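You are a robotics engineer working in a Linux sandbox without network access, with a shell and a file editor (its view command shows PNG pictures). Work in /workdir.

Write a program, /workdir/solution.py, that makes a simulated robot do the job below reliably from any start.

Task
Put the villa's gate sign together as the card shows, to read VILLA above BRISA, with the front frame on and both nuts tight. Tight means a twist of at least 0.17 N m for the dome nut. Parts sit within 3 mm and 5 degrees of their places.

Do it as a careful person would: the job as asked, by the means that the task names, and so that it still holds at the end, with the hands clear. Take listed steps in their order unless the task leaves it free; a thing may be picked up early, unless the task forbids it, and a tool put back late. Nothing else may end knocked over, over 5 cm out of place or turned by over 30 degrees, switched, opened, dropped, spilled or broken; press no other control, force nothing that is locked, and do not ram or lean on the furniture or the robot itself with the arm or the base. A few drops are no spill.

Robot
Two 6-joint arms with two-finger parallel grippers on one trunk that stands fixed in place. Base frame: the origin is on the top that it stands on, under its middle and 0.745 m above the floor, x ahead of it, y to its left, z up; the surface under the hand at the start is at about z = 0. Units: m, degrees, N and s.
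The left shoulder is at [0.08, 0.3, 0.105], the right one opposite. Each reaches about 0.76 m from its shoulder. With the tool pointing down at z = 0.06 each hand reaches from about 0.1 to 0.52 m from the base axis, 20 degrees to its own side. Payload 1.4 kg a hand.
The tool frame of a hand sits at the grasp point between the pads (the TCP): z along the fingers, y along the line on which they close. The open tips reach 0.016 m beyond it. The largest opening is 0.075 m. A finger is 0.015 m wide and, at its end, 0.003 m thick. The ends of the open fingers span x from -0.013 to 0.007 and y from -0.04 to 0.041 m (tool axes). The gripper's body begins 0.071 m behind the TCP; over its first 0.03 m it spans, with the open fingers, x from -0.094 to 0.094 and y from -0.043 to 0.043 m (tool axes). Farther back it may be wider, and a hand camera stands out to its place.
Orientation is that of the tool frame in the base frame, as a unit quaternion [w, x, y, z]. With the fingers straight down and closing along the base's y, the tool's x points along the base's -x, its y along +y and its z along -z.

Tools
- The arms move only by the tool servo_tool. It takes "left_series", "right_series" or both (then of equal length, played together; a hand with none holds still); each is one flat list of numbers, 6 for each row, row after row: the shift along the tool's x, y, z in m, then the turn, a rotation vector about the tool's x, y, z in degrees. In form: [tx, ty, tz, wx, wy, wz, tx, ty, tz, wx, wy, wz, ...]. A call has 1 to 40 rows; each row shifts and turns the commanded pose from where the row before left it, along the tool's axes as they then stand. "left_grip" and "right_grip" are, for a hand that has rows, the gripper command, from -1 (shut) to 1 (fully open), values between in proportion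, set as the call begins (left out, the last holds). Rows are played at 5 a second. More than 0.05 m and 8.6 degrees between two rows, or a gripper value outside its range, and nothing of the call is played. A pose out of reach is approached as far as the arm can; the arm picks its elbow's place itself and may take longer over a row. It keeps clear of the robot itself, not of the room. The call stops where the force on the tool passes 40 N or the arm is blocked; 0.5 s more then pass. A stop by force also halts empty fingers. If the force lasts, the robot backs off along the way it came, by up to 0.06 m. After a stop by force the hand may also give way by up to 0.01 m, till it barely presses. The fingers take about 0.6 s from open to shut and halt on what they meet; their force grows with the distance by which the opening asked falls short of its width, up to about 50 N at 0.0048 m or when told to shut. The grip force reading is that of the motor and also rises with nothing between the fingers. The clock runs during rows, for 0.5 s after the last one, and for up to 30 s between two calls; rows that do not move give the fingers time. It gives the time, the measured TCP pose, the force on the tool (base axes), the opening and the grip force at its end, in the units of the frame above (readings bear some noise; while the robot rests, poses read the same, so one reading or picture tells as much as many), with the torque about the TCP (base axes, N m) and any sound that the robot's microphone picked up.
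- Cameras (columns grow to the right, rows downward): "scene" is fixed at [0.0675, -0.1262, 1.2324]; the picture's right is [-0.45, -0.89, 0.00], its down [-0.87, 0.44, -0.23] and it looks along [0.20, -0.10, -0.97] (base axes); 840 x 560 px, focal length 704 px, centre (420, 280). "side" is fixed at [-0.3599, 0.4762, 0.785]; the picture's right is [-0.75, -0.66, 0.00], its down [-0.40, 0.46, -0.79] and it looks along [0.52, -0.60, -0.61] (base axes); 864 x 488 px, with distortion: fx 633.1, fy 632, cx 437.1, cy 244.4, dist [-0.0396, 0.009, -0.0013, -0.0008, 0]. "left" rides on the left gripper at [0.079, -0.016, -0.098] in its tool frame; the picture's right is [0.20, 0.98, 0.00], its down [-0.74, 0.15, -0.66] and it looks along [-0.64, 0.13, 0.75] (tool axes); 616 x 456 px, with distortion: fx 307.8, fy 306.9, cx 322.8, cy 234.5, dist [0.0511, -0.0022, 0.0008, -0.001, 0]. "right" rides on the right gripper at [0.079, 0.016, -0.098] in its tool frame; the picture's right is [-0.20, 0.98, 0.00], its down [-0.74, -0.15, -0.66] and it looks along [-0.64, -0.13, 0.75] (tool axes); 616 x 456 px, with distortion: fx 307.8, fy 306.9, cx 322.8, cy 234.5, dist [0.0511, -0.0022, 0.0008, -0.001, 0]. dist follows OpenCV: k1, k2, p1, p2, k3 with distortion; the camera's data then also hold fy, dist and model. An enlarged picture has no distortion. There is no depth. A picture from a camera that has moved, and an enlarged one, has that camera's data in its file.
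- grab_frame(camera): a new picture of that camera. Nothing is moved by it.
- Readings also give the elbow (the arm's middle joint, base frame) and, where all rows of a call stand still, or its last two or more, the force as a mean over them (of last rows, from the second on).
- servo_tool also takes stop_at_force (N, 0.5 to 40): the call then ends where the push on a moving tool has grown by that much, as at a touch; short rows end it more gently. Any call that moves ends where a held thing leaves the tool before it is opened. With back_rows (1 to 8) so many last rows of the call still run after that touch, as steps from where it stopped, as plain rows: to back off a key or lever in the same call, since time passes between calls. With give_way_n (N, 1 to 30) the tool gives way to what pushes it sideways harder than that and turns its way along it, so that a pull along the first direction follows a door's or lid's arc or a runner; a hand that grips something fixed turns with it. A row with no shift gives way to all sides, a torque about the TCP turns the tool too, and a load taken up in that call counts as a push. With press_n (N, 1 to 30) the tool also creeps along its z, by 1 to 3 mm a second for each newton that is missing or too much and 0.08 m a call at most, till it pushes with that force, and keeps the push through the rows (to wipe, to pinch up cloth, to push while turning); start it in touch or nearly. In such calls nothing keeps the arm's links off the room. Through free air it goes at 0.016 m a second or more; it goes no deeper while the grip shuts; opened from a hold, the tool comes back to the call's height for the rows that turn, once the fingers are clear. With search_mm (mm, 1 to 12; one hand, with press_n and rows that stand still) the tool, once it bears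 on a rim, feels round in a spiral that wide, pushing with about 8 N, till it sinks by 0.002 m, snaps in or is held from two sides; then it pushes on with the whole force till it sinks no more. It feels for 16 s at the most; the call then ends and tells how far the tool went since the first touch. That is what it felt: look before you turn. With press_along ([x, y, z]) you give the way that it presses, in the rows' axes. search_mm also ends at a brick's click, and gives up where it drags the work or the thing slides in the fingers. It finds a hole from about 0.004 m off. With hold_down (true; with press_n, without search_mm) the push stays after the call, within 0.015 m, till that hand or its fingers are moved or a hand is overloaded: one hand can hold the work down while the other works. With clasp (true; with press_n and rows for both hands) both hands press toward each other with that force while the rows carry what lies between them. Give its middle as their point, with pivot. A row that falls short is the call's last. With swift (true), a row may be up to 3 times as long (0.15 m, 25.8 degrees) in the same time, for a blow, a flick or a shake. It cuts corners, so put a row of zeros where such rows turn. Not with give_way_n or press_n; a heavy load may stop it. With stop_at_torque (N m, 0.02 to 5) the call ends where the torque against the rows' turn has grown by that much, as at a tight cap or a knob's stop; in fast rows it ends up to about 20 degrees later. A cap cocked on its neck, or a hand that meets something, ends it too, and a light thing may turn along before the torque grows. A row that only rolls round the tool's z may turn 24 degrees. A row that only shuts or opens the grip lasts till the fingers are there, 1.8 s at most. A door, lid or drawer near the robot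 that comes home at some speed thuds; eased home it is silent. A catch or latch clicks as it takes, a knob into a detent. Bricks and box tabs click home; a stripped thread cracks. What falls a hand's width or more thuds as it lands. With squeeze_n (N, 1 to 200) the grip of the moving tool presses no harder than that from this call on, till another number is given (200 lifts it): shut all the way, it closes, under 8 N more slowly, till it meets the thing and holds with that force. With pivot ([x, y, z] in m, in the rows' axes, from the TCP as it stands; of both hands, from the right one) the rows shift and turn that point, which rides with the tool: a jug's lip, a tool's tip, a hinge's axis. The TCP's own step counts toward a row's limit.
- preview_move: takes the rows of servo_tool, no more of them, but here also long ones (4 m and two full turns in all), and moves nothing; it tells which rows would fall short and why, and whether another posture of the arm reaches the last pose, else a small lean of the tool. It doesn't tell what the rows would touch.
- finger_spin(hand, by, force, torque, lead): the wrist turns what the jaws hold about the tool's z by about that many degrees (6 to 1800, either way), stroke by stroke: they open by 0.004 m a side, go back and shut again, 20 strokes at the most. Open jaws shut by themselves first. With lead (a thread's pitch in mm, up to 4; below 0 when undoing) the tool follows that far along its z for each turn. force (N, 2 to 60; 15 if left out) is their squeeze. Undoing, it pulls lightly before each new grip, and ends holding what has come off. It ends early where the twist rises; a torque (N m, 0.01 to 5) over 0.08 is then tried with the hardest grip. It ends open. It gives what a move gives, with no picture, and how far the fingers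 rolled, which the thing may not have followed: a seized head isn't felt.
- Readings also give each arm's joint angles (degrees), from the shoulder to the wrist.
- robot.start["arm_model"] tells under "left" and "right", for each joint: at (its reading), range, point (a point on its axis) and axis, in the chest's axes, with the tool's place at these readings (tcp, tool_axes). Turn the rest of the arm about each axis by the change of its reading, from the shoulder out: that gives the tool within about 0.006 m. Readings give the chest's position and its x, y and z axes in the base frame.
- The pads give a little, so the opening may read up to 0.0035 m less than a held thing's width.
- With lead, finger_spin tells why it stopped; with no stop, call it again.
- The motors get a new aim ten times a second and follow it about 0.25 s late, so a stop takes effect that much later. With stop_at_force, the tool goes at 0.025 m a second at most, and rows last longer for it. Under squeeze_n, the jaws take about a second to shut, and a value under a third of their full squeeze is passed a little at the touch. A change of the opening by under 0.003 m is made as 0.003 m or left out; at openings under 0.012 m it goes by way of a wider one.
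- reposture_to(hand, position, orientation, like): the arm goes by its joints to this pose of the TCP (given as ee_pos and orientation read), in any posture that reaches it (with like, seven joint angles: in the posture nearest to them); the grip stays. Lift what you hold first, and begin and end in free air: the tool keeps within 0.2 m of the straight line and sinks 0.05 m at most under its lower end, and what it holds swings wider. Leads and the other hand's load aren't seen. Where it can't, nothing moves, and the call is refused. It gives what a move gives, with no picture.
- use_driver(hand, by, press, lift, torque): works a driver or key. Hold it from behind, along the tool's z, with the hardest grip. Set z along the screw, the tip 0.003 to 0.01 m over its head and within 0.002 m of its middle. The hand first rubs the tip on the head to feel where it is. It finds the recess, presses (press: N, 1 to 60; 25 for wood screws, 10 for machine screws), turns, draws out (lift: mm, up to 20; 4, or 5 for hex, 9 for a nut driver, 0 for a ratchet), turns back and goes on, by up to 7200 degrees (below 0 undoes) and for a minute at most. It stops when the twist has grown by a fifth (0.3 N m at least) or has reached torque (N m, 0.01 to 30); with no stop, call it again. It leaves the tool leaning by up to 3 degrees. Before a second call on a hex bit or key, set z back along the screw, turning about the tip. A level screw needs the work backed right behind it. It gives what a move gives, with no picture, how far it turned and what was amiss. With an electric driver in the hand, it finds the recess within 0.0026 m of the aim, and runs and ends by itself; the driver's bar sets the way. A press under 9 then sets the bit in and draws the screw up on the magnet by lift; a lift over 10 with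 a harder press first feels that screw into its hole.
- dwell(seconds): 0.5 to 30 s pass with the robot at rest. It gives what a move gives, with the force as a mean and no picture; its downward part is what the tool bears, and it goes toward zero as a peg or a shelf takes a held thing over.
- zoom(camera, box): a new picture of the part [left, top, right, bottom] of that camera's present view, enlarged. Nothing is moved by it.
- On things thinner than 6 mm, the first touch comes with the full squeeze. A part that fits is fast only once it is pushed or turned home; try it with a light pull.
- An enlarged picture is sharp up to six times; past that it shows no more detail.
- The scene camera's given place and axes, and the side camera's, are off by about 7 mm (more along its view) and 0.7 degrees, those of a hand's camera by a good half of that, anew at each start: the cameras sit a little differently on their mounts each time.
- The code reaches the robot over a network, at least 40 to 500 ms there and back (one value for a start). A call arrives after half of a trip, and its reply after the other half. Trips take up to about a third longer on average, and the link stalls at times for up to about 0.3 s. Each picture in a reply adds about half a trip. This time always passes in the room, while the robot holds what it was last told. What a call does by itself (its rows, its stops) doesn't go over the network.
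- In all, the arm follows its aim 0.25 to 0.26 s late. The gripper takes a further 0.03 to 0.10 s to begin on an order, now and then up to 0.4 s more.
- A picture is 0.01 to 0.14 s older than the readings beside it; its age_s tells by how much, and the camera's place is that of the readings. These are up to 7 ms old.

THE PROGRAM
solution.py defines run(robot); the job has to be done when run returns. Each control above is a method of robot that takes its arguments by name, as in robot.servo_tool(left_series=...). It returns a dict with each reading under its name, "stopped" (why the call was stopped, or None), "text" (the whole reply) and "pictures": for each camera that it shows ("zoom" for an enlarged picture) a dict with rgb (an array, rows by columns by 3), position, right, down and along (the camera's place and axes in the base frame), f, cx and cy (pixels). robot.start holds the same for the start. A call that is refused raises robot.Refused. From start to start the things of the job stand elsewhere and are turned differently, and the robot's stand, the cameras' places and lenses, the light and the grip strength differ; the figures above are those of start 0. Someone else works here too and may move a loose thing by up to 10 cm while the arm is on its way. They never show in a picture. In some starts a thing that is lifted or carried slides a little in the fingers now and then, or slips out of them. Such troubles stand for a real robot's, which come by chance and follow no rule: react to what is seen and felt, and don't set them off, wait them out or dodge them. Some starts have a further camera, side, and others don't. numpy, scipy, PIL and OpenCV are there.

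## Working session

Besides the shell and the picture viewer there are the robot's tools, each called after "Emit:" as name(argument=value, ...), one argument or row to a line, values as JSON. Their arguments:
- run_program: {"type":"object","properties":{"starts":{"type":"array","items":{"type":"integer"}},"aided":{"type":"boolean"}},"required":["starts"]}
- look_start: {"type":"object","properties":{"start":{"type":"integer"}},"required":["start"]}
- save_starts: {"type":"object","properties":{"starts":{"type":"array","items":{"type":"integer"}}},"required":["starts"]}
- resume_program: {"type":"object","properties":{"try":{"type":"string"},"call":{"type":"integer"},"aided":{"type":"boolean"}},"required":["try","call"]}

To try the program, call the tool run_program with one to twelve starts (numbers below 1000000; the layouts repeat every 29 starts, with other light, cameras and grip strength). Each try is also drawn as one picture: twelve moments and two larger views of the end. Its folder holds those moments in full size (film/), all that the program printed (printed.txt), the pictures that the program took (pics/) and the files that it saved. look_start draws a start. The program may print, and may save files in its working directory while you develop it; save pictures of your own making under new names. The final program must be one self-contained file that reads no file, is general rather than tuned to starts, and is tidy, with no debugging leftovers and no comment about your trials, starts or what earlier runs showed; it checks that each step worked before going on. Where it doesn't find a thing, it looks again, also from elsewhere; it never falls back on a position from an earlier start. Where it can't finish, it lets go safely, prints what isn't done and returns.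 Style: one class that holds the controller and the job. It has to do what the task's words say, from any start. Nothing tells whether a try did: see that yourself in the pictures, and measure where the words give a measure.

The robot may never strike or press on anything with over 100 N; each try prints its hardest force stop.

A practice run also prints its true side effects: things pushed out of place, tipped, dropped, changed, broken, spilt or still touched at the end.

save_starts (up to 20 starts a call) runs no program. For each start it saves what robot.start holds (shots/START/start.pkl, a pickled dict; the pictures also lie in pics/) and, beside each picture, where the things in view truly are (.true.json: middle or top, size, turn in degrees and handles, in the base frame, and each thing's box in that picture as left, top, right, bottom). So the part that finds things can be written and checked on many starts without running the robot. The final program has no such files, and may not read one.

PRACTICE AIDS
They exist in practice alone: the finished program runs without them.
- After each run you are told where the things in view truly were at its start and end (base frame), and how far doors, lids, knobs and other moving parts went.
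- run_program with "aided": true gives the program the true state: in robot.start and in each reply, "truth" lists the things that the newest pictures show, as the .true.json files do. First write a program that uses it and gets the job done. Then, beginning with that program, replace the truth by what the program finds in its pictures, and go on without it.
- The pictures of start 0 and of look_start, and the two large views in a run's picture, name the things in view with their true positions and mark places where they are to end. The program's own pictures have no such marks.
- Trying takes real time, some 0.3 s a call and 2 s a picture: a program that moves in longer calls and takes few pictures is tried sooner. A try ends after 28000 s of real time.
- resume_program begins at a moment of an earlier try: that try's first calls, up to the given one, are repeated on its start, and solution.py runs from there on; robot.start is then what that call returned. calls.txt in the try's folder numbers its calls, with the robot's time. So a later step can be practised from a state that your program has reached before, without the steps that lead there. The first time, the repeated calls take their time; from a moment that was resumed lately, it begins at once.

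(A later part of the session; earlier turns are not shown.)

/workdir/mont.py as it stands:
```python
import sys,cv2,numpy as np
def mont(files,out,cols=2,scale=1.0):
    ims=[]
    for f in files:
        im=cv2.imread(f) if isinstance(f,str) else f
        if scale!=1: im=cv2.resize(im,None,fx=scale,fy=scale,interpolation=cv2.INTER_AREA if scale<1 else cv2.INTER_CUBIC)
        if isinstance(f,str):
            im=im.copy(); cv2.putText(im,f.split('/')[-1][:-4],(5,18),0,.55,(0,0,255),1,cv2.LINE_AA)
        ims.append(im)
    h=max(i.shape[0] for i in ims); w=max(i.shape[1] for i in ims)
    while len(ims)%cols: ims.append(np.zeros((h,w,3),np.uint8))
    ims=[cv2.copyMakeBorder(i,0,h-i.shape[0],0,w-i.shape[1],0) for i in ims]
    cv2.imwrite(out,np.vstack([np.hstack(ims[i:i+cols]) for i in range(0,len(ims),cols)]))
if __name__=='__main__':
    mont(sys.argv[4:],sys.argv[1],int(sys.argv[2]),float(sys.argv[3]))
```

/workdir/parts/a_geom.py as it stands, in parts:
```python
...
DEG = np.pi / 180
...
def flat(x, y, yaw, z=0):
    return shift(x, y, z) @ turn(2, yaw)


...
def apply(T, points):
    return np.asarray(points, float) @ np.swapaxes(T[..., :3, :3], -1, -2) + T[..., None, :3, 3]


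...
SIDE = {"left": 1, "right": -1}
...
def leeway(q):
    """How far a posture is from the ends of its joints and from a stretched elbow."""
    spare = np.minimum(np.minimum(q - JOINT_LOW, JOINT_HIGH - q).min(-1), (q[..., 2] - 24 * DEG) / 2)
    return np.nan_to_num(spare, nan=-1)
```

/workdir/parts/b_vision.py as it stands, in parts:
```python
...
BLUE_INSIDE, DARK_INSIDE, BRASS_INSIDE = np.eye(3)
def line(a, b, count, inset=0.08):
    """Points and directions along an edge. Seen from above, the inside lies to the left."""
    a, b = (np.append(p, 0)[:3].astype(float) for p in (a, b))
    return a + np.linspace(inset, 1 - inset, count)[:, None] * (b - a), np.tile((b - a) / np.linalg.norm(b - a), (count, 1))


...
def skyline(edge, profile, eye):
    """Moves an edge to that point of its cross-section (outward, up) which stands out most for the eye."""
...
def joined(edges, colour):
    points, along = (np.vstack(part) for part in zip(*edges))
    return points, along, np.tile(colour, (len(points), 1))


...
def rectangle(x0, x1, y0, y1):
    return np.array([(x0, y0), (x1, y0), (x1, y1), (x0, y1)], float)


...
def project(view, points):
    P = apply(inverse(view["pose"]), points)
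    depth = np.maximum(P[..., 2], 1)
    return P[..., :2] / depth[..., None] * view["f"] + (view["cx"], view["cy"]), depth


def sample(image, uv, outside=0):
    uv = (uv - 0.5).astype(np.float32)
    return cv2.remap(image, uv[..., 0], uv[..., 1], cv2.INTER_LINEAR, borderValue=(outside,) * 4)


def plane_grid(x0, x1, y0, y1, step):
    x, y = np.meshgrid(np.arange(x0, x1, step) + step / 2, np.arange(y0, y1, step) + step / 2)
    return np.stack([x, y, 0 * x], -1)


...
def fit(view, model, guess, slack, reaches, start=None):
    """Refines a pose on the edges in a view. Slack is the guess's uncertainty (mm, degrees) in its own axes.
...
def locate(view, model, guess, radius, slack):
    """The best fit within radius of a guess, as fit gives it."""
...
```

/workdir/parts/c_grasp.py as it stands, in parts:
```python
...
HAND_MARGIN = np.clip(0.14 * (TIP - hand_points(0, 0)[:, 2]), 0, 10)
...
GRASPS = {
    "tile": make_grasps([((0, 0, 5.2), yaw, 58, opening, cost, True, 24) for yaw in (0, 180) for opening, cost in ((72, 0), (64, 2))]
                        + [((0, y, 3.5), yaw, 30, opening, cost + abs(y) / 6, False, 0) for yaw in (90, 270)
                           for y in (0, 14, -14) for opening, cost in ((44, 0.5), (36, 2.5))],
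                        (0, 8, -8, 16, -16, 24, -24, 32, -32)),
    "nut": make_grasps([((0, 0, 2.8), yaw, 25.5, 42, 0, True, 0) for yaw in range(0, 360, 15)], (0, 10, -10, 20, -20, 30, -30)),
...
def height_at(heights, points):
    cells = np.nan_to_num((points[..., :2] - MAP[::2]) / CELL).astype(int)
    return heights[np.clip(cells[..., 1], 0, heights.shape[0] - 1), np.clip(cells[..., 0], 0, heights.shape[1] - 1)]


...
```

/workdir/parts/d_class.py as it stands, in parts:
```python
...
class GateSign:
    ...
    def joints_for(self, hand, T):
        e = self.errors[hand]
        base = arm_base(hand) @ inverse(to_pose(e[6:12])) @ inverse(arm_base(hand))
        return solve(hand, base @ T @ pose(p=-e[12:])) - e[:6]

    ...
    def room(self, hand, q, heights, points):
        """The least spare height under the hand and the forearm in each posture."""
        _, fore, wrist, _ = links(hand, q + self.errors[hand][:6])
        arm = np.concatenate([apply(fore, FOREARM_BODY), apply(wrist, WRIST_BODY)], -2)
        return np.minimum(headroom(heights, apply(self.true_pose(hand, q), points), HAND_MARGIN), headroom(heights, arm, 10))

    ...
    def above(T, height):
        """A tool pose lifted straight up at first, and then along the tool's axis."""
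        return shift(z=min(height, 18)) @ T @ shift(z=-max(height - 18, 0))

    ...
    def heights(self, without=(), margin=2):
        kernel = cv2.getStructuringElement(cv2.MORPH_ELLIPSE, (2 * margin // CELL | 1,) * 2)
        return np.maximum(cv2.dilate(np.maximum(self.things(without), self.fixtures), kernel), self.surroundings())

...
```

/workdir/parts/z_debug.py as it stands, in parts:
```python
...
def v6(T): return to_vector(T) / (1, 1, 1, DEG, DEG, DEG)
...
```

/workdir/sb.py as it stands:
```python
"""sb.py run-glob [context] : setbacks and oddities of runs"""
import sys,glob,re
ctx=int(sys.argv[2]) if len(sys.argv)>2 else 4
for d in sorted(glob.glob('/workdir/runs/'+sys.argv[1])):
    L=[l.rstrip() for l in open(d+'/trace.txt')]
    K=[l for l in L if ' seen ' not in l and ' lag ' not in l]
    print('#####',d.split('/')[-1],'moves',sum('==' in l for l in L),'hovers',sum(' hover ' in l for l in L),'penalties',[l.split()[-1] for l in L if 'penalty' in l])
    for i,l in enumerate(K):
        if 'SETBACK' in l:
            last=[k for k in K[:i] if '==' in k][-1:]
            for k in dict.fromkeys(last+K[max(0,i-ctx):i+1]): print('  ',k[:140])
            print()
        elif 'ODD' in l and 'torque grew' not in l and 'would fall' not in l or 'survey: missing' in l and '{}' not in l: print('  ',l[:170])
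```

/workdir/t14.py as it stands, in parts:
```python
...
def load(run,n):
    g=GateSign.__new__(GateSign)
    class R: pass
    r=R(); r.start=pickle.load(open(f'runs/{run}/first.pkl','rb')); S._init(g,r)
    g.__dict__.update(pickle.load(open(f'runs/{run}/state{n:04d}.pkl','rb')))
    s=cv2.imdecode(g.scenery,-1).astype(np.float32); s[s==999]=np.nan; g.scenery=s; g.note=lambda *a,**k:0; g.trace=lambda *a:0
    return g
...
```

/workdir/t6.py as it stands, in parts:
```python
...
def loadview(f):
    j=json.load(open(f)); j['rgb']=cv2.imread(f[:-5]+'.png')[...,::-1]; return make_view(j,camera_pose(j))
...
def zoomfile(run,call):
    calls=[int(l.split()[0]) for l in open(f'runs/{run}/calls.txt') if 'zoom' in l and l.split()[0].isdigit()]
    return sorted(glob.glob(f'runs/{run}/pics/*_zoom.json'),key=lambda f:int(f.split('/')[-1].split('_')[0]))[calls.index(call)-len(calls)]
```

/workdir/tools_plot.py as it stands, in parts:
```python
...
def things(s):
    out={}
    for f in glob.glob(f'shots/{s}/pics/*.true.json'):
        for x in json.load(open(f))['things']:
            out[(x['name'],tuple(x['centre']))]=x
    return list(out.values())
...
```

Emit:
run_program(
  starts=[23,21,28,17,22,16],
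)

```text
start 23: the program ran to its end; ended at 1516 s after 770 calls; force stops 0; side effects: none; picture: runs/039_start23/film.png
truly, at the start (base frame, m): letter tile middle [0.505, 0.092, 0.005], turned 46.0 degrees; letter tile middle [0.418, 0.481, 0.005], turned 174.0 degrees; letter tile middle [0.495, -0.021, 0.005], turned -94.0 degrees; letter tile middle [0.469, 0.168, 0.005], turned -56.0 degrees; letter tile middle [0.106, -0.146, 0.005], turned 56.0 degrees; letter tile middle [0.288, 0.408, 0.005], turned -96.0 degrees; letter tile middle [0.185, -0.162, 0.005], turned 152.0 degrees; letter tile middle [0.183, 0.001, 0.005], turned 17.0 degrees; letter tile middle [0.179, 0.195, 0.005], turned 176.0 degrees; letter tile middle [0.147, 0.46, 0.005], turned -142.0 degrees; front frame middle [0.525, -0.123, 0.017], turned -80.0 degrees; dome nut middle [0.416, 0.337, 0.009], turned 161.0 degrees; dome nut middle [0.511, 0.31, 0.009], turned -132.0 degrees; clay flower pot middle [0.405, -0.37, 0.038], turned -90.0 degrees; sign back middle [0.334, 0.15, 0.013], turned -90.0 degrees; frame rest middle [0.525, -0.123, 0.007], turned -80.0 degrees
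truly, at the end (base frame, m): letter tile middle [0.353, 0.211, 0.008], turned -91.0 degrees; letter tile middle [0.285, 0.152, 0.008], turned -90.0 degrees; letter tile middle [0.352, 0.121, 0.008], turned -90.0 degrees; letter tile middle [0.352, 0.151, 0.008], turned -91.0 degrees; letter tile middle [0.352, 0.09, 0.008], turned -90.0 degrees; letter tile middle [0.285, 0.212, 0.008], turned -90.0 degrees; letter tile middle [0.285, 0.182, 0.008], turned -90.0 degrees; letter tile middle [0.352, 0.181, 0.008], turned -91.0 degrees; letter tile middle [0.285, 0.121, 0.008], turned -90.0 degrees; letter tile middle [0.285, 0.09, 0.008], turned -91.0 degrees; front frame middle [0.318, 0.15, 0.015], turned -91.0 degrees; dome nut middle [0.319, 0.25, 0.027], turned -41.0 degrees; dome nut middle [0.318, 0.05, 0.027], turned 10.0 degrees
The sign is together and both nuts are tight.

start 21: the program ran to its end; ended at 1214 s after 651 calls; force stops 0; side effects: none; picture: runs/039_start21/film.png
truly, at the start (base frame, m): letter tile middle [0.321, -0.043, 0.005], turned 17.0 degrees; letter tile middle [0.26, 0.497, 0.005], turned -89.0 degrees; letter tile middle [0.23, -0.202, 0.005], turned -32.0 degrees; letter tile middle [0.126, 0.223, 0.005], turned -173.0 degrees; letter tile middle [0.51, 0.032, 0.005], turned 176.0 degrees; letter tile middle [0.445, 0.4, 0.005], turned 97.0 degrees; letter tile middle [0.175, 0.016, 0.005], turned 51.0 degrees; letter tile middle [0.41, -0.149, 0.005], turned -2.0 degrees; letter tile middle [0.388, 0.49, 0.005], turned -32.0 degrees; letter tile middle [0.105, 0.489, 0.005], turned 6.0 degrees; front frame middle [0.54, -0.148, 0.017], turned -81.0 degrees; dome nut middle [0.47, 0.254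, 0.009], turned 89.0 degrees; dome nut middle [0.326, 0.331, 0.009], turned -124.0 degrees; clay flower pot middle [0.405, -0.37, 0.038], turned -90.0 degrees; sign back middle [0.334, 0.15, 0.013], turned -90.0 degrees; sign card middle [0.609, 0.31, 0.133], turned -93.0 degrees
truly, at the end (base frame, m): letter tile middle [0.354, 0.211, 0.008], turned -91.0 degrees; letter tile middle [0.353, 0.181, 0.008], turned -91.0 degrees; letter tile middle [0.352, 0.151, 0.008], turned -91.0 degrees; letter tile middle [0.352, 0.121, 0.008], turned -91.0 degrees; letter tile middle [0.351, 0.089, 0.008], turned -92.0 degrees; letter tile middle [0.286, 0.211, 0.008], turned -91.0 degrees; letter tile middle [0.286, 0.18, 0.008], turned -91.0 degrees; letter tile middle [0.285, 0.15, 0.008], turned -91.0 degrees; letter tile middle [0.285, 0.12, 0.008], turned -91.0 degrees; letter tile middle [0.284, 0.09, 0.008], turned -91.0 degrees; front frame middle [0.319, 0.15, 0.015], turned -91.0 degrees; dome nut middle [0.317, 0.05, 0.027], turned 17.0 degrees; dome nut middle [0.321, 0.25, 0.027], turned -160.0 degrees
Setback: the tile has slid in the fingers
The sign is together and both nuts are tight.

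start 28: the program ran to its end; ended at 1669 s after 828 calls; force stops 0; side effects: none; picture: runs/039_start28/film.png
truly, at the start (base frame, m): letter tile middle [0.286, -0.223, 0.005], turned -18.0 degrees; letter tile middle [0.497, 0.175, 0.005], turned -139.0 degrees; letter tile middle [0.539, 0.018, 0.005], turned -159.0 degrees; letter tile middle [0.471, 0.503, 0.005], turned 111.0 degrees; letter tile middle [0.163, 0.055, 0.005], turned -125.0 degrees; letter tile middle [0.118, 0.468, 0.005], turned -160.0 degrees; letter tile middle [0.137, -0.244, 0.005], turned -17.0 degrees; letter tile middle [0.175, -0.142, 0.005], turned -157.0 degrees; letter tile middle [0.186, 0.323, 0.005], turned -109.0 degrees; letter tile middle [0.307, 0.299, 0.005], turned -22.0 degrees; front frame middle [0.468, -0.227, 0.017], turned -105.0 degrees; dome nut middle [0.398, 0.33, 0.009], turned 108.0 degrees; dome nut middle [0.47, 0.254, 0.009], turned -77.0 degrees; clay flower pot middle [0.405, -0.42, 0.038], turned -90.0 degrees; frame rest middle [0.468, -0.227, 0.007], turned -105.0 degrees; sign back middle [0.334, 0.1, 0.013], turned -90.0 degrees
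truly, at the end (base frame, m): letter tile middle [0.353, 0.16, 0.008], turned -90.0 degrees; letter tile middle [0.352, 0.129, 0.008], turned -90.0 degrees; letter tile middle [0.352, 0.099, 0.008], turned -90.0 degrees; letter tile middle [0.353, 0.069, 0.008], turned -90.0 degrees; letter tile middle [0.352, 0.039, 0.008], turned -90.0 degrees; letter tile middle [0.286, 0.162, 0.008], turned -90.0 degrees; letter tile middle [0.285, 0.131, 0.008], turned -90.0 degrees; letter tile middle [0.285, 0.1, 0.008], turned -90.0 degrees; letter tile middle [0.285, 0.07, 0.008], turned -90.0 degrees; letter tile middle [0.285, 0.04, 0.008], turned -90.0 degrees; front frame middle [0.318, 0.101, 0.015], turned -90.0 degrees; dome nut middle [0.32, 0.201, 0.027], turned 89.0 degrees; dome nut middle [0.319, 0.001, 0.027], turned 49.0 degrees
Setback: the left arm was stopped: stopped in row 8 (left hand): the held thing left the tool; the commanded pose is now the measured one
Setback: the left arm was stopped: stopped in row 6 (left hand): the held thing left the tool; the commanded pose is now the measured one
Setback: the left arm was stopped: stopped in row 22 (left hand): the held thing left the tool; the commanded pose is now the measured one
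The sign is together and both nuts are tight.

start 17: the program ran to its end; ended at 1735 s after 909 calls; force stops 0; side effects: none; picture: runs/039_start17/film.png
truly, at the start (base frame, m): letter tile middle [0.131, -0.099, 0.005], turned 45.0 degrees; letter tile middle [0.507, 0.221, 0.005], turned -102.0 degrees; letter tile middle [0.508, 0.041, 0.005], turned -172.0 degrees; letter tile middle [0.525, 0.129, 0.005], turned 74.0 degrees; letter tile middle [0.173, 0.07, 0.005], turned 79.0 degrees; letter tile middle [0.158, 0.206, 0.005], turned 129.0 degrees; letter tile middle [0.328, -0.071, 0.005], turned -73.0 degrees; letter tile middle [0.257, -0.221, 0.005], turned 102.0 degrees; letter tile middle [0.22, 0.318, 0.005], turned 14.0 degrees; letter tile middle [0.327, 0.449, 0.005], turned -172.0 degrees; front frame middle [0.5, -0.148, 0.017], turned -95.0 degrees; dome nut middle [0.45, 0.353, 0.009], turned -164.0 degrees; dome nut middle [0.543, 0.336, 0.009], turned -93.0 degrees; clay flower pot middle [0.405, -0.37, 0.038], turned -90.0 degrees; sign back middle [0.334, 0.15, 0.013], turned -90.0 degrees; frame rest middle [0.5, -0.148, 0.007], turned -95.0 degrees
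truly, at the end (base frame, m): letter tile middle [0.354, 0.212, 0.008], turned -90.0 degrees; letter tile middle [0.286, 0.151, 0.008], turned -91.0 degrees; letter tile middle [0.353, 0.121, 0.008], turned -90.0 degrees; letter tile middle [0.353, 0.151, 0.008], turned -90.0 degrees; letter tile middle [0.285, 0.091, 0.008], turned -91.0 degrees; letter tile middle [0.287, 0.211, 0.008], turned -91.0 degrees; letter tile middle [0.286, 0.181, 0.008], turned -91.0 degrees; letter tile middle [0.354, 0.182, 0.008], turned -90.0 degrees; letter tile middle [0.285, 0.121, 0.008], turned -91.0 degrees; letter tile middle [0.352, 0.09, 0.008], turned -91.0 degrees; front frame middle [0.32, 0.151, 0.015], turned -91.0 degrees; dome nut middle [0.318, 0.051, 0.027], turned -31.0 degrees; dome nut middle [0.32, 0.251, 0.027], turned -165.0 degrees
Setback: the sign is not where it was
Setback: the tile is not where it was
Setback: the tile is not where it was
Setback: the tile is not where it was
The sign is together and both nuts are tight.

start 22: the program ran to its end; ended at 1332 s after 710 calls; force stops 0; side effects: none; picture: runs/039_start22/film.png
truly, at the start (base frame, m): letter tile middle [0.262, -0.413, 0.005], turned 161.0 degrees; letter tile middle [0.5, 0.158, 0.005], turned -116.0 degrees; letter tile middle [0.229, -0.324, 0.005], turned -128.0 degrees; letter tile middle [0.114, 0.127, 0.005], turned 144.0 degrees; letter tile middle [0.101, -0.096, 0.005], turned -12.0 degrees; letter tile middle [0.14, 0.005, 0.005], turned -139.0 degrees; letter tile middle [0.164, -0.226, 0.005], turned 16.0 degrees; letter tile middle [0.453, -0.021, 0.005], turned -56.0 degrees; letter tile middle [0.241, 0.306, 0.005], turned -35.0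 degrees; letter tile middle [0.442, 0.064, 0.005], turned 152.0 degrees; front frame middle [0.404, -0.307, 0.017], turned -82.0 degrees; dome nut middle [0.319, 0.224, 0.009], turned 52.0 degrees; dome nut middle [0.401, 0.259, 0.009], turned 50.0 degrees; frame rest middle [0.404, -0.307, 0.007], turned -82.0 degrees; clay flower pot middle [0.385, 0.5, 0.043], turned -90.0 degrees; clay flower pot middle [0.355, -0.52, 0.038], turned -90.0 degrees
truly, at the end (base frame, m): letter tile middle [0.303, 0.061, 0.008], turned -90.0 degrees; letter tile middle [0.235, -0.001, 0.008], turned -90.0 degrees; letter tile middle [0.303, -0.029, 0.008], turned -90.0 degrees; letter tile middle [0.303, 0.001, 0.008], turned -90.0 degrees; letter tile middle [0.236, -0.061, 0.008], turned -90.0 degrees; letter tile middle [0.235, 0.06, 0.008], turned -90.0 degrees; letter tile middle [0.235, 0.029, 0.008], turned -90.0 degrees; letter tile middle [0.302, 0.031, 0.008], turned -90.0 degrees; letter tile middle [0.236, -0.031, 0.008], turned -90.0 degrees; letter tile middle [0.303, -0.06, 0.008], turned -90.0 degrees; front frame middle [0.269, -0.001, 0.015], turned -90.0 degrees; dome nut middle [0.269, 0.1, 0.027], turned 16.0 degrees; dome nut middle [0.269, -0.1, 0.027], turned 49.0 degrees
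Setback: the tile is not where it was
The sign is together and both nuts are tight.

start 16: the program ran to its end; ended at 767 s after 455 calls; force stops 0; side effects: none; picture: runs/039_start16/film.png
truly, at the start (base frame, m): letter tile middle [0.29, -0.178, 0.005], turned 57.0 degrees; letter tile middle [0.385, 0.497, 0.005], turned -63.0 degrees; letter tile middle [0.351, -0.258, 0.005], turned -6.0 degrees; letter tile middle [0.313, 0.6, 0.005], turned 170.0 degrees; letter tile middle [0.214, 0.049, 0.005], turned 7.0 degrees; letter tile middle [0.05, 0.433, 0.005], turned 36.0 degrees; letter tile middle [0.331, -0.06, 0.005], turned 156.0 degrees; letter tile middle [0.169, -0.078, 0.005], turned -154.0 degrees; letter tile middle [0.499, 0.199, 0.005], turned -179.0 degrees; letter tile middle [0.122, 0.541, 0.005], turned 148.0 degrees; front frame middle [0.527, -0.156, 0.017], turned -88.0 degrees; dome nut middle [0.414, 0.422, 0.009], turned -125.0 degrees; dome nut middle [0.399, 0.301, 0.009], turned 87.0 degrees; clay flower pot middle [0.405, -0.37, 0.038], turned -90.0 degrees; sign back middle [0.334, 0.15, 0.013], turned -90.0 degrees; frame rest middle [0.527, -0.156, 0.007], turned -88.0 degrees
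truly, at the end (base frame, m): letter tile middle [0.354, 0.21, 0.009], turned -90.0 degrees; letter tile middle [0.287, 0.149, 0.009], turned -90.0 degrees; letter tile middle [0.353, 0.149, 0.009], turned -90.0 degrees; letter tile middle [0.353, 0.119, 0.009], turned -90.0 degrees; letter tile middle [0.353, 0.089, 0.009], turned -90.0 degrees; letter tile middle [0.05, 0.433, 0.005], turned 36.0 degrees; letter tile middle [0.286, 0.179, 0.009], turned -90.0 degrees; letter tile middle [0.353, 0.179, 0.009], turned -90.0 degrees; letter tile middle [0.286, 0.119, 0.009], turned -90.0 degrees; letter tile middle [0.287, 0.089, 0.009], turned -90.0 degrees; front frame middle [0.527, -0.156, 0.017], turned -88.0 degrees; dome nut middle [0.414, 0.422, 0.009], turned -125.0 degrees; dome nut middle [0.399, 0.301, 0.009], turned 87.0 degrees
Setback: the left arm was stopped: stopped in row 9 (left hand): the held thing left the tool; the commanded pose is now the measured one
Setback: the tile has slid in the fingers
Setback: no part is within reach
Setback: no part is within reach
Setback: no part is within reach
Setback: no part is within reach
Setback: no part is within reach
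Setback: no part is within reach
Setback: no part is within reach
Setback: no part is within reach
Setback: no part is within reach
Setback: no part is within reach
Not done: 1 tiles, the frame, 2 nuts
```

```bash
cd /workdir && python3 sb.py '039_start1[7]' 5 | head -60; python3 sb.py '039_start2[128]' 3 | head -50; python3 sb.py '039_start16' 4 | head -24; grep -h "drop " runs/039*/trace.txt | awk '{print $4}' | tr '\n' ' '; ls runs/039_start16/state* | tail -3; ls runs/039_start16/pics | tail -3
```

```text
##### 039_start17 moves 30 hovers 106 penalties ['10', 'inf', '10', 'inf']
   21 15s == tile V at [154. -96.   0.  44.] left cost 1.5 grasp 58 0.0 to (0, 0)
   21 15s upright 0.53 36 toppled 0.46 31 tilt 98 hole 0.01
   21 15s [17] survey: missing {}
   21 15s routes left [-22.  18.  93.  69.  90. -42.] worst 0
   24 36s [19] sight sign moved [-13.95  25.61 -16.25 -31.27  -6.12   5.84] 0.26 53
   24 36s SETBACK the sign is not where it was

   41 45s == tile V at [154. -96.   0.  44.] left cost 1.5 grasp 58 0.0 to (0, 0)
   41 45s [35] survey: missing {}
   41 45s routes left [-82.  37.  69.  74.  90.  54.] worst 0
   42 45s routes left [-82.  37.  69.  74.  90.  54.] worst 0
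   46 70s [37] sight tile moved [  8.96 -15.84  -0.54   4.56  -0.06   4.57] 0.27 26
   46 70s SETBACK the tile is not where it was

   66 83s == tile V at [154. -96.   0.  44.] left cost 2.3 grasp 58 0.4 to (0, 0)
   66 83s penalty 10
   66 83s routes left [-78.  31.  77.  67.  97.  57.] worst 0
   67 83s routes left [-78.  31.  77.  67.  97.  57.] worst 0
   71 108s [56] sight tile moved [ -4.59 -15.37 -18.97   6.76  10.38   3.57] 0.31 30
   71 108s SETBACK the tile is not where it was

   89 121s == tile V at [154. -96.   0.  44.] left cost 3.4 grasp 58 0.4 to (0, 0)
   89 121s [72] survey: missing {}
   89 121s routes left [-85.  44.  59.  82.  84.  51.] worst 0
   90 121s routes left [-85.  44.  59.  82.  84.  51.] worst 0
   94 145s [74] sight tile moved [ 10.83 -16.89   1.58   3.53  -0.17   4.58] 0.28 27
   94 145s SETBACK the tile is not where it was

##### 039_start21 moves 19 hovers 61 penalties ['10']
   56 78s == tile S at [392. 491.   0. -32.] left cost 1.2 grasp 58 0.0 to (1, 3)
   72 102s [50] hold tile changed [-0.16 -0.03  0.36  0.34  0.24  0.01] 0.96 72
   72 102s [51] sight sign moved [ 0.24 -0.42  0.07  0.12  0.    0.02] 0.92 94
   74 104s [52] hold tile changed [ 0.02 -0.06  0.12 -0.56 -0.29 -0.23] 0.91 68
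   74 104s SETBACK the tile has slid in the fingers

##### 039_start22 moves 19 hovers 75 penalties ['inf']
   21 15s == tile B at [ 139.   -3.    0. -138.] left cost 1.0 grasp 58 0.0 to (1, 0)
   21 15s routes left [-74.  19.  92.  70.  90. -14.] worst 0
   25 35s [19] sight tile moved [ -0.89 -26.05   2.68  -0.39   0.66  -3.23] 0.14 14
   25 35s SETBACK the tile is not where it was

##### 039_start28 moves 25 hovers 106 penalties ['inf', 'inf', 'inf', 'inf']
   483 847s ODD {} stopped in row 8 (left hand): the held thing left the tool; the commanded pose is now the measured one
   469 815s == nut None at [399. 328.   0.  -0.] left cost 0.4 grasp 25.5 0.0 to -1
   482 844s [324] grip moved it [-0.7   0.86  0.44  1.01  1.93  0.46] 0.80; planned [-0.21  0.27  0.38  1.05  1.94  0.66]
   482 844s gripped 23.8 force 50.3
   483 847s ODD {} stopped in row 8 (left hand): the held thing left the tool; the commanded pose is now the measured one
   483 847s SETBACK the left arm was stopped: stopped in row 8 (left hand): the held thing left the tool; the commanded pose is now the measure

   509 895s ODD {} stopped in row 6 (left hand): the held thing left the tool; the commanded pose is now the measured one
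   497 868s == nut None at [397. 328.   0.  -0.] left cost 0.4 grasp 25.5 0.0 to -1
   508 893s [336] grip moved it [-0.86  0.83  0.98 -0.11  1.16 -1.58] 0.82; planned [-0.17  0.89  1.83  0.22  0.82 -1.32]
   508 893s gripped 22.4 force 49.9
   509 895s ODD {} stopped in row 6 (left hand): the held thing left the tool; the commanded pose is now the measured one
   509 895s SETBACK the left arm was stopped: stopped in row 6 (left hand): the held thing left the tool; the commanded pose is now the measure

   773 1573s ODD {} stopped in row 22 (left hand): the held thing left the tool; the commanded pose is now the measured one
   656 1252s == nut None at [470. 253.   0.   0.] left cost 0.9 grasp 25.5 0.0 to 1
   771 1561s [453] sight sign moved [ 0.04 -0.16 -0.02 -0.03  0.05  0.02] 0.88 164
   771 1561s hover 0: miss 0.21 [ 0.   -0.22  0.24 -0.08  0.04  0.29]
   773 1573s ODD {} stopped in row 22 (left hand): the held thing left the tool; the commanded pose is now the measured one
   773 1573s SETBACK the left arm was stopped: stopped in row 22 (left hand): the held thing left the tool; the commanded pose is now the measu

##### 039_start16 moves 15 hovers 46 penalties []
   285 496s ODD {} stopped in row 9 (left hand): the held thing left the tool; the commanded pose is now the measured one
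   270 473s == tile I at [ 167.  -99.    0. -153.] left cost 1.1 grasp 58 0.0 to (0, 1)
   283 492s [193] hold tile changed [ 0.   -0.03 -2.21 -0.52  0.02 -0.02] 0.91 72
   283 492s slot (0, 1) low -61.20 high -28.63
   283 492s routes left [-29.  12. 103.  62.  91.  59.] worst 0
   285 496s ODD {} stopped in row 9 (left hand): the held thing left the tool; the commanded pose is now the measured one
   285 496s SETBACK the left arm was stopped: stopped in row 9 (left hand): the held thing left the tool; the commanded pose is now the measure

   329 573s == tile V at [ 288. -198.    0.   57.] left cost 11.3 grasp 58 4.0 to (0, 0)
   338 587s sunk to [-0.6  -0.37 -1.55  0.06 -0.21 -0.22]
   340 589s [230] grip moved it [ 0.52 -0.34  0.14  0.35  0.01 -0.02] 0.96; planned [-0.45  0.1   0.2   0.48 -0.   -0.19]
   340 589s gripped 57.0 force 54.2
   342 592s [232] hold tile changed [-0.09 -0.09 -5.27 -0.97 -4.77 -0.25] 0.94 80
   342 592s SETBACK the tile has slid in the fingers

   361 630s == tile V at [ 221. -127.    0.  180.] left cost 1.4 grasp 58 0.0 to (0, 0)
   392 691s tile (0, 4) off [ 1.13 -0.31 -0.43  0.18  0.11 -0.26] 0.96 69
   392 691s tile (0, 3) off [ 1.53 -0.3  -0.61  0.31  0.17  0.04] 0.89 64
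   392 691s tile (0, 2) off [ 1.74  0.03 -0.61  0.02  0.18 -0.15] 0.93 67
   392 691s tile (0, 1) off [ 1.86 -0.22 -0.46  0.04  0.16  0.  ] 0.96 69
   392 691s SETBACK no part is within reach

   361 630s == tile V at [ 221. -127.    0.  180.] left cost 1.4 grasp 58 0.0 to (0, 0)
0.47 2.56 2.41 2.23 2.02 2.11 2.19 2.23 1.93 2.19 2.65 runs/039_start16/state0443.pkl
runs/039_start16/state0449.pkl
runs/039_start16/state0455.pkl
503_zoom.png
504_zoom.json
504_zoom.png
```

View /workdir/runs/039_start16/film.png

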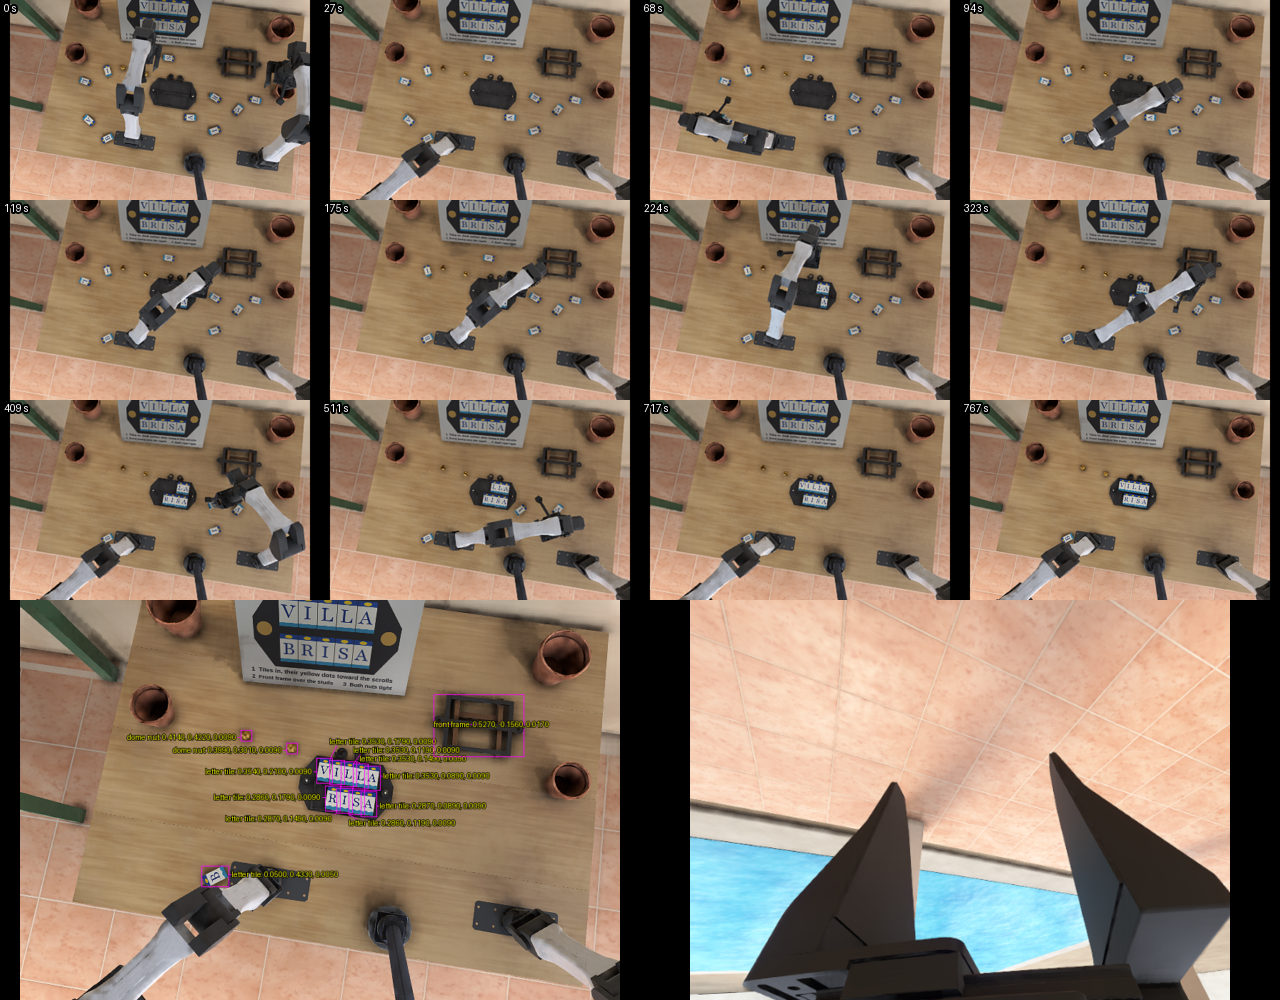

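```bash
cd /workdir && cat > /tmp/a.py <<'E'
from t14 import *
g=load('039_start16',455); g.avoided=[]
part=[p for p in g.loose if p['kind']=='tile'][0]; print(S.v6(part['pose']), g.errors['left'][:6]/DEG, g.errors['left'][6:9])
H=g.heights([part]); G=GRASPS['tile']; hand='left'
for gr in G:
    T=part['pose']@gr['tool']; q=g.joints_for(hand,np.array([g.above(T,h) for h in (0,18,32,45)]))
    if (leeway(q)>2*DEG).all():
        P=apply(T,gr['points']); r=P[:,2]-HAND_MARGIN-height_at(H,P); i=r.argmin()
        print(gr['width'],gr['opening'],f"{gr['cost']:.1f}",'lee',leeway(q).min()/DEG,'room',g.room(hand,q,H,gr['points']),gr['points'][i],P[i],np.round(q[0]/DEG))
E
PYTHONPATH=. python3 /tmp/a.py | head -50 | cut -c1-200; grep "seen tile B" runs/039_start16/trace.txt | head -3; grep "sight\|fingers" runs/039_start17/trace.txt | head -14 | cut -c1-120; grep "sight\|fingers" runs/039_start22/trace.txt | head -8 | cut -c1-120; python3 mont.py view/a.png 3 0.7 runs/039_start17/n0019.jpg runs/039_start17/n0037.jpg runs/039_start17/n0056.jpg runs/039_start22/n0019.jpg runs/039_start21/n0052.jpg runs/039_start28/n0453.jpg
```

```text
19 16s [14] seen tile B [ 42.4  410.69 -14.57  -0.39  -0.06  36.11] share 0.90 88 letter 0.95 0.17
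302 524s [201] seen tile B [ 42.33 410.85 -15.33  -0.31   0.04  36.13] share 0.91 89 letter 0.95 0.17
359 630s [238] seen tile B [ 42.35 410.74 -14.86  -0.35   0.02  36.14] share 0.93 91 letter 0.95 0.17
3 8s [1] fingers left [-4.63 -4.78  2.54  0.27 -0.1  -0.46] 0.96 96
6 15s [2] fingers right [-3.2  -0.95  0.2  -0.06  0.04 -0.1 ] 0.95 95
24 36s [19] sight sign moved [-13.95  25.61 -16.25 -31.27  -6.12   5.84] 0.26 53
46 70s [37] sight tile moved [  8.96 -15.84  -0.54   4.56  -0.06   4.57] 0.27 26
71 108s [56] sight tile moved [ -4.59 -15.37 -18.97   6.76  10.38   3.57] 0.31 30
94 145s [74] sight tile moved [ 10.83 -16.89   1.58   3.53  -0.17   4.58] 0.28 27
117 181s [92] sight tile moved [-0.51 25.9   0.66  5.51  0.59  4.28] 0.98 96
119 185s [93] sight tile moved [ 0.65 -0.32 -0.66 -0.04 -0.17  0.07] 0.96 94
121 188s [94] sight tile moved [ 0.2  -0.05  0.03  0.04 -0.1  -0.05] 0.97 95
129 203s [100] sight sign moved [-1.24  4.15  0.52  0.42  1.24  0.86] 0.91 142
131 205s [102] sight sign moved [ 0.39  0.49  0.13  0.13 -0.18  0.02] 0.98 112
133 208s [104] sight sign moved [ 0.47  0.14 -0.25  0.04  0.04  0.07] 0.98 105
136 212s [106] sight sign moved [-1.03  1.25 -0.45 -0.12  0.06  0.21] 0.95 90
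139 217s [108] sight sign moved [ 0.43 -1.63  0.62 -0.05 -0.03 -0.28] 0.93 124
3 7s [1] fingers left [-4.2   1.39  0.55 -0.21 -0.03  0.25] 0.97 97
6 15s [2] fingers right [ 0.59 -2.62 -3.33  0.1  -0.15 -0.  ] 0.98 98
25 35s [19] sight tile moved [ -0.89 -26.05   2.68  -0.39   0.66  -3.23] 0.14 14
46 64s [37] sight frame moved [-7.88  2.51 -0.42  1.94 -1.06  1.34] 0.68 173
49 69s [38] sight sign moved [-4.29  6.06  5.59 -0.17  0.66  0.14] 0.96 125
52 75s [39] sight tile moved [ 2.47  1.2   0.71  0.1  -0.03  0.45] 0.96 94
58 80s [42] sight tile moved [ 0.27 -0.07  0.19  0.25  0.02  0.26] 0.93 91
60 83s [43] sight tile moved [ 0.1  -0.18 -0.17 -0.09  0.05  0.12] 0.94 92Traceback (most recent call last):
  File "/tmp/a.py", line 1, in <module>
    from t14 import *
  File "/workdir/t14.py", line 1, in <module>
    from t6 import *
  File "/workdir/t6.py", line 1, in <module>
    import json,glob,numpy as np,cv2
ModuleNotFoundError: No module named 'cv2'
```

View /workdir/view/a.png

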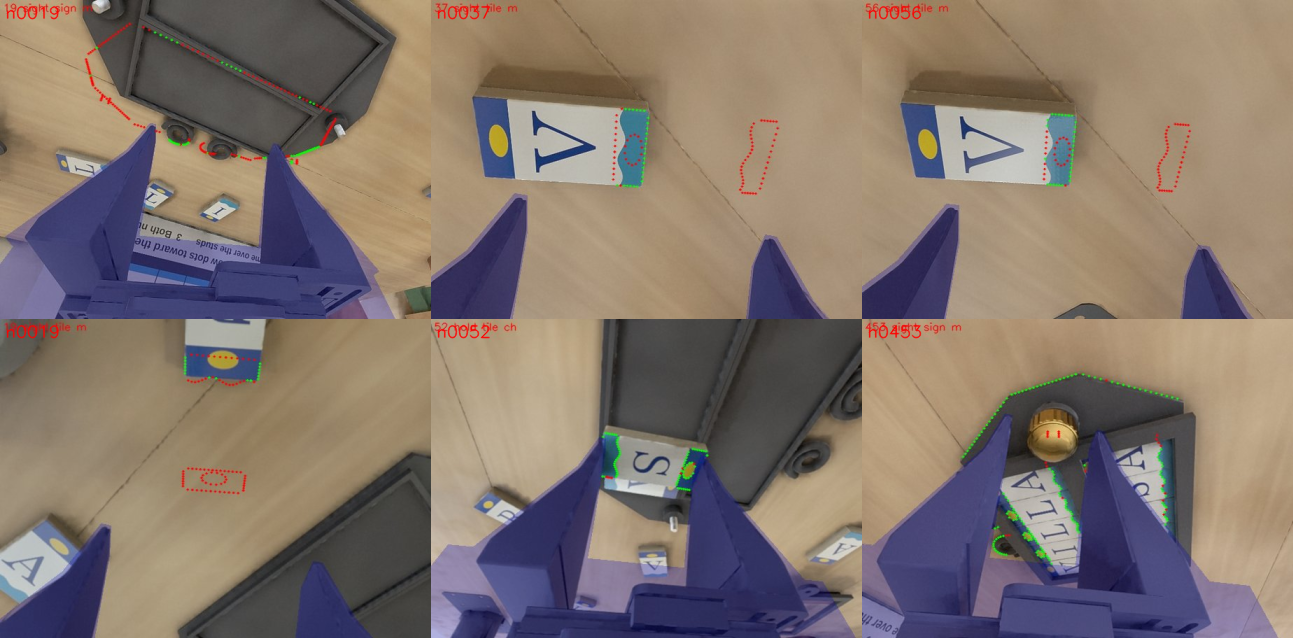

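```bash
cd /workdir && export PYTHONPATH=.:$PYTHONPATH && cat > /tmp/a.py <<'E'
from t14 import *
from tools_plot import things
for d in sorted(glob.glob('runs/03[79]*')):
    run=d[5:]; s=int(run.split('start')[1]); st=sorted(int(f[-8:-4]) for f in glob.glob(d+'/state*'))
    g0=load(run,st[0]); th=[x for x in things(s%29) if x['name'] in('letter tile','dome nut')]
    P=np.array([x['centre'][:2] for x in th])*1000; M=np.array([p['pose'][:2,3] for p in g0.loose if p['kind']!='frame'])
    i=np.linalg.norm(M[:,None]-P,axis=2).argmin(1); ok=np.linalg.norm(M-P[i],axis=1)<45
    z=lambda a:a[:,0]+1j*a[:,1]; c=np.linalg.lstsq(np.c_[z(P[i][ok]),np.ones(ok.sum())],z(M[ok]),rcond=None)[0]
    for hand in SIDE:
        b=60+300j*SIDE[hand]; o=c[0]*b+c[1]-b
        first=next((load(run,n) for n in st if hand in load(run,n).oriented),None)
        if first: print(run,hand,f'scale {abs(c[0]):.3f} rot {np.angle(c[0])/DEG:.1f} true {o.real:.0f} {o.imag:.0f}','first',first.errors[hand][6:8].round(),'last',load(run,st[-1]).errors[hand][6:8].round())
E
python3 /tmp/a.py | head -40
```

```text
037_start13 left scale 1.005 rot 0.3 true -6 -3 first [-13.  -3.] last [-13.  -1.]
037_start13 right scale 1.005 rot 0.3 true -3 -6 first [ 5. -4.] last [ 8. -6.]
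037_start14 left scale 0.995 rot -0.1 true 5 -9 first [-12.  -7.] last [-13.  -6.]
037_start14 right scale 0.995 rot -0.1 true 4 -6 first [-1. -8.] last [-2. -9.]
037_start20 left scale 0.993 rot 0.1 true 6 -11 first [ 18. -10.] last [ 18. -12.]
037_start20 right scale 0.993 rot 0.1 true 7 -7 first [ 8. -6.] last [10. -6.]
037_start23 left scale 0.991 rot -0.6 true -7 -14 first [ -6. -12.] last [ -9. -13.]
037_start23 right scale 0.991 rot -0.6 true -13 -8 first [  6. -12.] last [  3. -17.]
037_start6 left scale 1.003 rot 0.5 true -3 -4 first [0. 0.] last [-15.  -4.]
037_start6 right scale 1.003 rot 0.5 true 2 -6 first [ 7. -8.] last [ 6. -9.]
037_start7 left scale 1.001 rot 0.1 true 6 5 first [-12.   4.] last [-12.   4.]
037_start7 right scale 1.001 rot 0.1 true 7 4 first [4. 5.] last [4. 7.]
039_start16 left scale 0.993 rot 0.7 true -6 -25 first [  4. -25.] last [  3. -26.]
039_start16 right scale 0.993 rot 0.7 true 1 -21 first [ -4. -19.] last [ -3. -22.]
039_start17 left scale 0.997 rot -0.3 true 25 2 first [0. 0.] last [ 2. -3.]
039_start17 right scale 0.997 rot -0.3 true 22 3 first [30.  2.] last [30.  2.]
039_start21 left scale 1.007 rot -0.7 true -1 3 first [-1.  3.] last [-2.  2.]
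039_start21 right scale 1.007 rot -0.7 true -9 -1 first [-7. -4.] last [-0. -6.]
039_start22 left scale 1.004 rot 0.4 true -3 -9 first [0. 0.] last [ 1. -4.]
039_start22 right scale 1.004 rot 0.4 true 0 -11 first [  9. -10.] last [  9. -11.]
039_start23 left scale 0.991 rot -0.5 true -7 -14 first [ -6. -12.] last [ -9. -13.]
039_start23 right scale 0.991 rot -0.5 true -13 -9 first [  4. -13.] last [  4. -17.]
039_start28 left scale 0.990 rot 0.1 true 4 -3 first [ 3. -4.] last [ 2. -3.]
039_start28 right scale 0.990 rot 0.1 true 5 4 first [-9.  4.] last [-10.  -0.]
```

```bash
cd /workdir && export PYTHONPATH=.:$PYTHONPATH && cat > /tmp/a.py <<'E'
from t14 import *
from mont import mont
ims=[]
for run in ('039_start16','039_start17','039_start21','037_start14','037_start7','037_start20'):
    v=loadview(zoomfile(run,7))
    G=plane_grid(-40,180,-480,480,1.0); uv,_=project(v,G)
    im=sample(v['image'],uv)[...,::-1].astype(np.uint8); im=np.ascontiguousarray(np.swapaxes(im,0,1)[::-1,::-1])
    for s in (1,-1): cv2.rectangle(im,(480-s*300-102,180-60-38),(480-s*300+102,180-60+38),(0,0,255),1)
    cv2.circle(im,(480,180),50,(0,0,255),1); ims.append(im)
mont(ims,'view/a.png',2,.8)
E
python3 /tmp/a.py | head
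```

```text
(no output)
```

View /workdir/view/a.png

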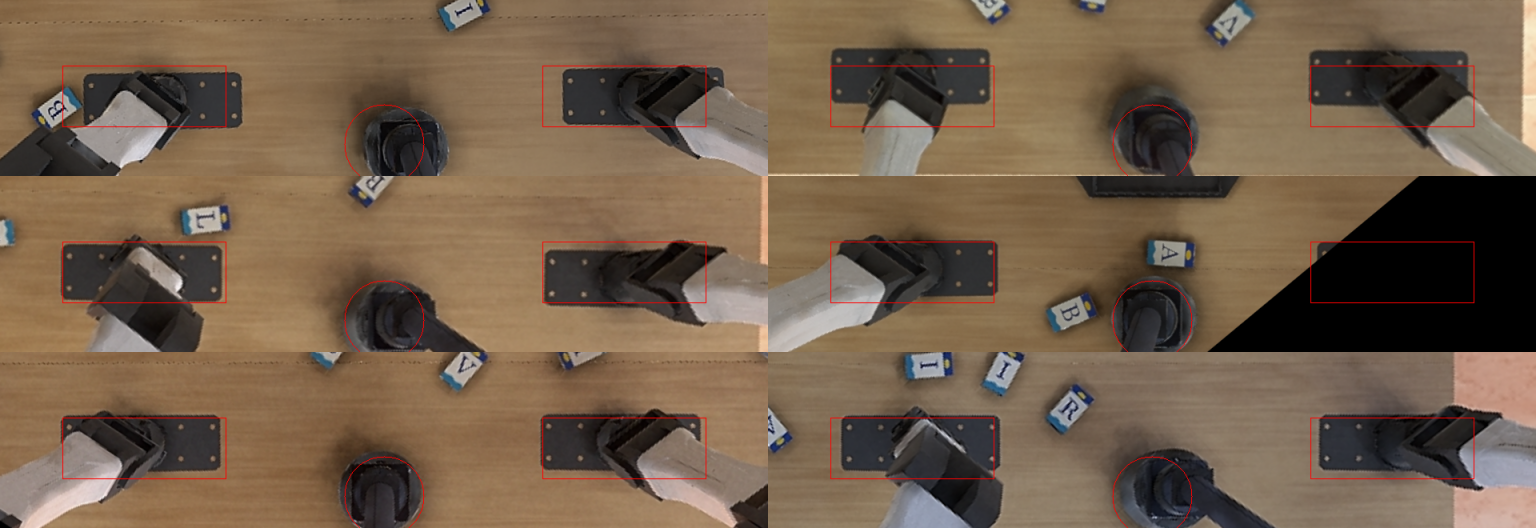

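```bash
cd /workdir && export PYTHONPATH=.:$PYTHONPATH && cat > /tmp/a.py <<'E'
from t14 import *
from tools_plot import things
def mk(w,H):
    def plate_edges(eye):
        edges=[line((w,50),(w,100),14),line((w,100),(-w,100),18,.12),line((-w,100),(-w,50),14)]
        return joined([skyline(e,[(0,0),(0,H)],eye) for e in edges],DARK_INSIDE)
    return plate_edges
R=[]
for d in sorted(glob.glob('runs/03[079]*')):
    run=d[5:]; s=int(run.split('start')[1]); st=sorted(int(f[-8:-4]) for f in glob.glob(d+'/state*'))
    g0=load(run,st[0]); th=[x for x in things(s%29) if x['name'] in('letter tile','dome nut')]
    P=np.array([x['centre'][:2] for x in th])*1000; M=np.array([p['pose'][:2,3] for p in g0.loose if p['kind']!='frame'])
    i=np.linalg.norm(M[:,None]-P,axis=2).argmin(1); ok=np.linalg.norm(M-P[i],axis=1)<45
    z=lambda a:a[:,0]+1j*a[:,1]; c=np.linalg.lstsq(np.c_[z(P[i][ok]),np.ones(ok.sum())],z(M[ok]),rcond=None)[0]
    n=[int(l.split()[0]) for l in open(d+'/calls.txt') if 'zoom' in l and 'scene' in l][:1] or [7]
    v=loadview(zoomfile(run,n[0])); out=run
    for hand in SIDE:
        b=60+300j*SIDE[hand]; o=c[0]*b+c[1]-b; G=flat(60,300*SIDE[hand],np.pi*(hand=='left'))
        T,sh,k=locate(v,mk(34,8),G,45,(20,20,.1,.01,.01,1)); 
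        out+=f' | true {o.real:.0f} {o.imag:.0f} found {(T-G)[:2,3].round()} {sh:.2f} {k}'
        if sh>.6: R.append((v,T))
    print(out)
for w in (33,34,35,36):
    print(w,[round(np.mean([fit(v,mk(w,H),T,(5,5,.1,.01,.01,1),(2,1))[1] for v,T in R]),2) for H in (3,8,14,20)])
E
python3 /tmp/a.py | head -40
```

```text
030_start14 | true 5 -8 found [ 4. -7.] 0.98 45 | true 3 -6 found [ 3. -7.] 1.00 8
030_start20 | true 6 -11 found [ 7. -8.] 0.78 36 | true 7 -7 found [ 6. -8.] 0.96 44
030_start27 | true -9 -21 found [ -8. -19.] 0.98 45 | true -9 -17 found [-10. -19.] 0.96 44
030_start9 | true 21 1 found [20.  1.] 1.00 46 | true 19 2 found [18.  1.] 1.00 46
037_start13 | true -6 -3 found [-5. -3.] 0.93 43 | true -3 -6 found [-3. -6.] 0.98 45
037_start14 | true 5 -9 found [ 4. -7.] 0.98 45 | true 4 -6 found [ 3. -7.] 1.00 8
037_start20 | true 6 -11 found [ 7. -8.] 0.78 36 | true 7 -7 found [ 6. -8.] 0.96 44
037_start23 | true -7 -14 found [ -8. -12.] 0.96 44 | true -13 -8 found [-13. -11.] 0.91 42
037_start6 | true -3 -4 found [-3. -4.] 0.85 39 | true 2 -6 found [ 1. -6.] 0.89 41
037_start7 | true 6 5 found [6. 5.] 0.91 42 | true 7 4 found [7. 4.] 0.96 44
039_start16 | true -6 -25 found [ -6. -22.] 0.89 41 | true 1 -21 found [ -1. -23.] 0.91 42
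039_start17 | true 25 2 found [25.  4.] 1.00 46 | true 22 3 found [23.  3.] 1.00 46
039_start21 | true -1 3 found [-2.  5.] 0.96 44 | true -9 -1 found [-9. -1.] 0.98 45
039_start22 | true -3 -9 found [-3. -8.] 0.91 42 | true 0 -11 found [ -0. -11.] 0.93 43
039_start23 | true -7 -14 found [ -8. -12.] 0.91 42 | true -13 -9 found [-13. -11.] 0.91 42
039_start28 | true 4 -3 found [ 3. -1.] 0.98 45 | true 5 4 found [5. 2.] 0.98 45
33 [np.float64(0.76), np.float64(0.81), np.float64(0.84), np.float64(0.88)]
34 [np.float64(0.92), np.float64(0.94), np.float64(0.92), np.float64(0.93)]
35 [np.float64(0.94), np.float64(0.92), np.float64(0.87), np.float64(0.82)]
36 [np.float64(0.78), np.float64(0.74), np.float64(0.71), np.float64(0.68)]
```

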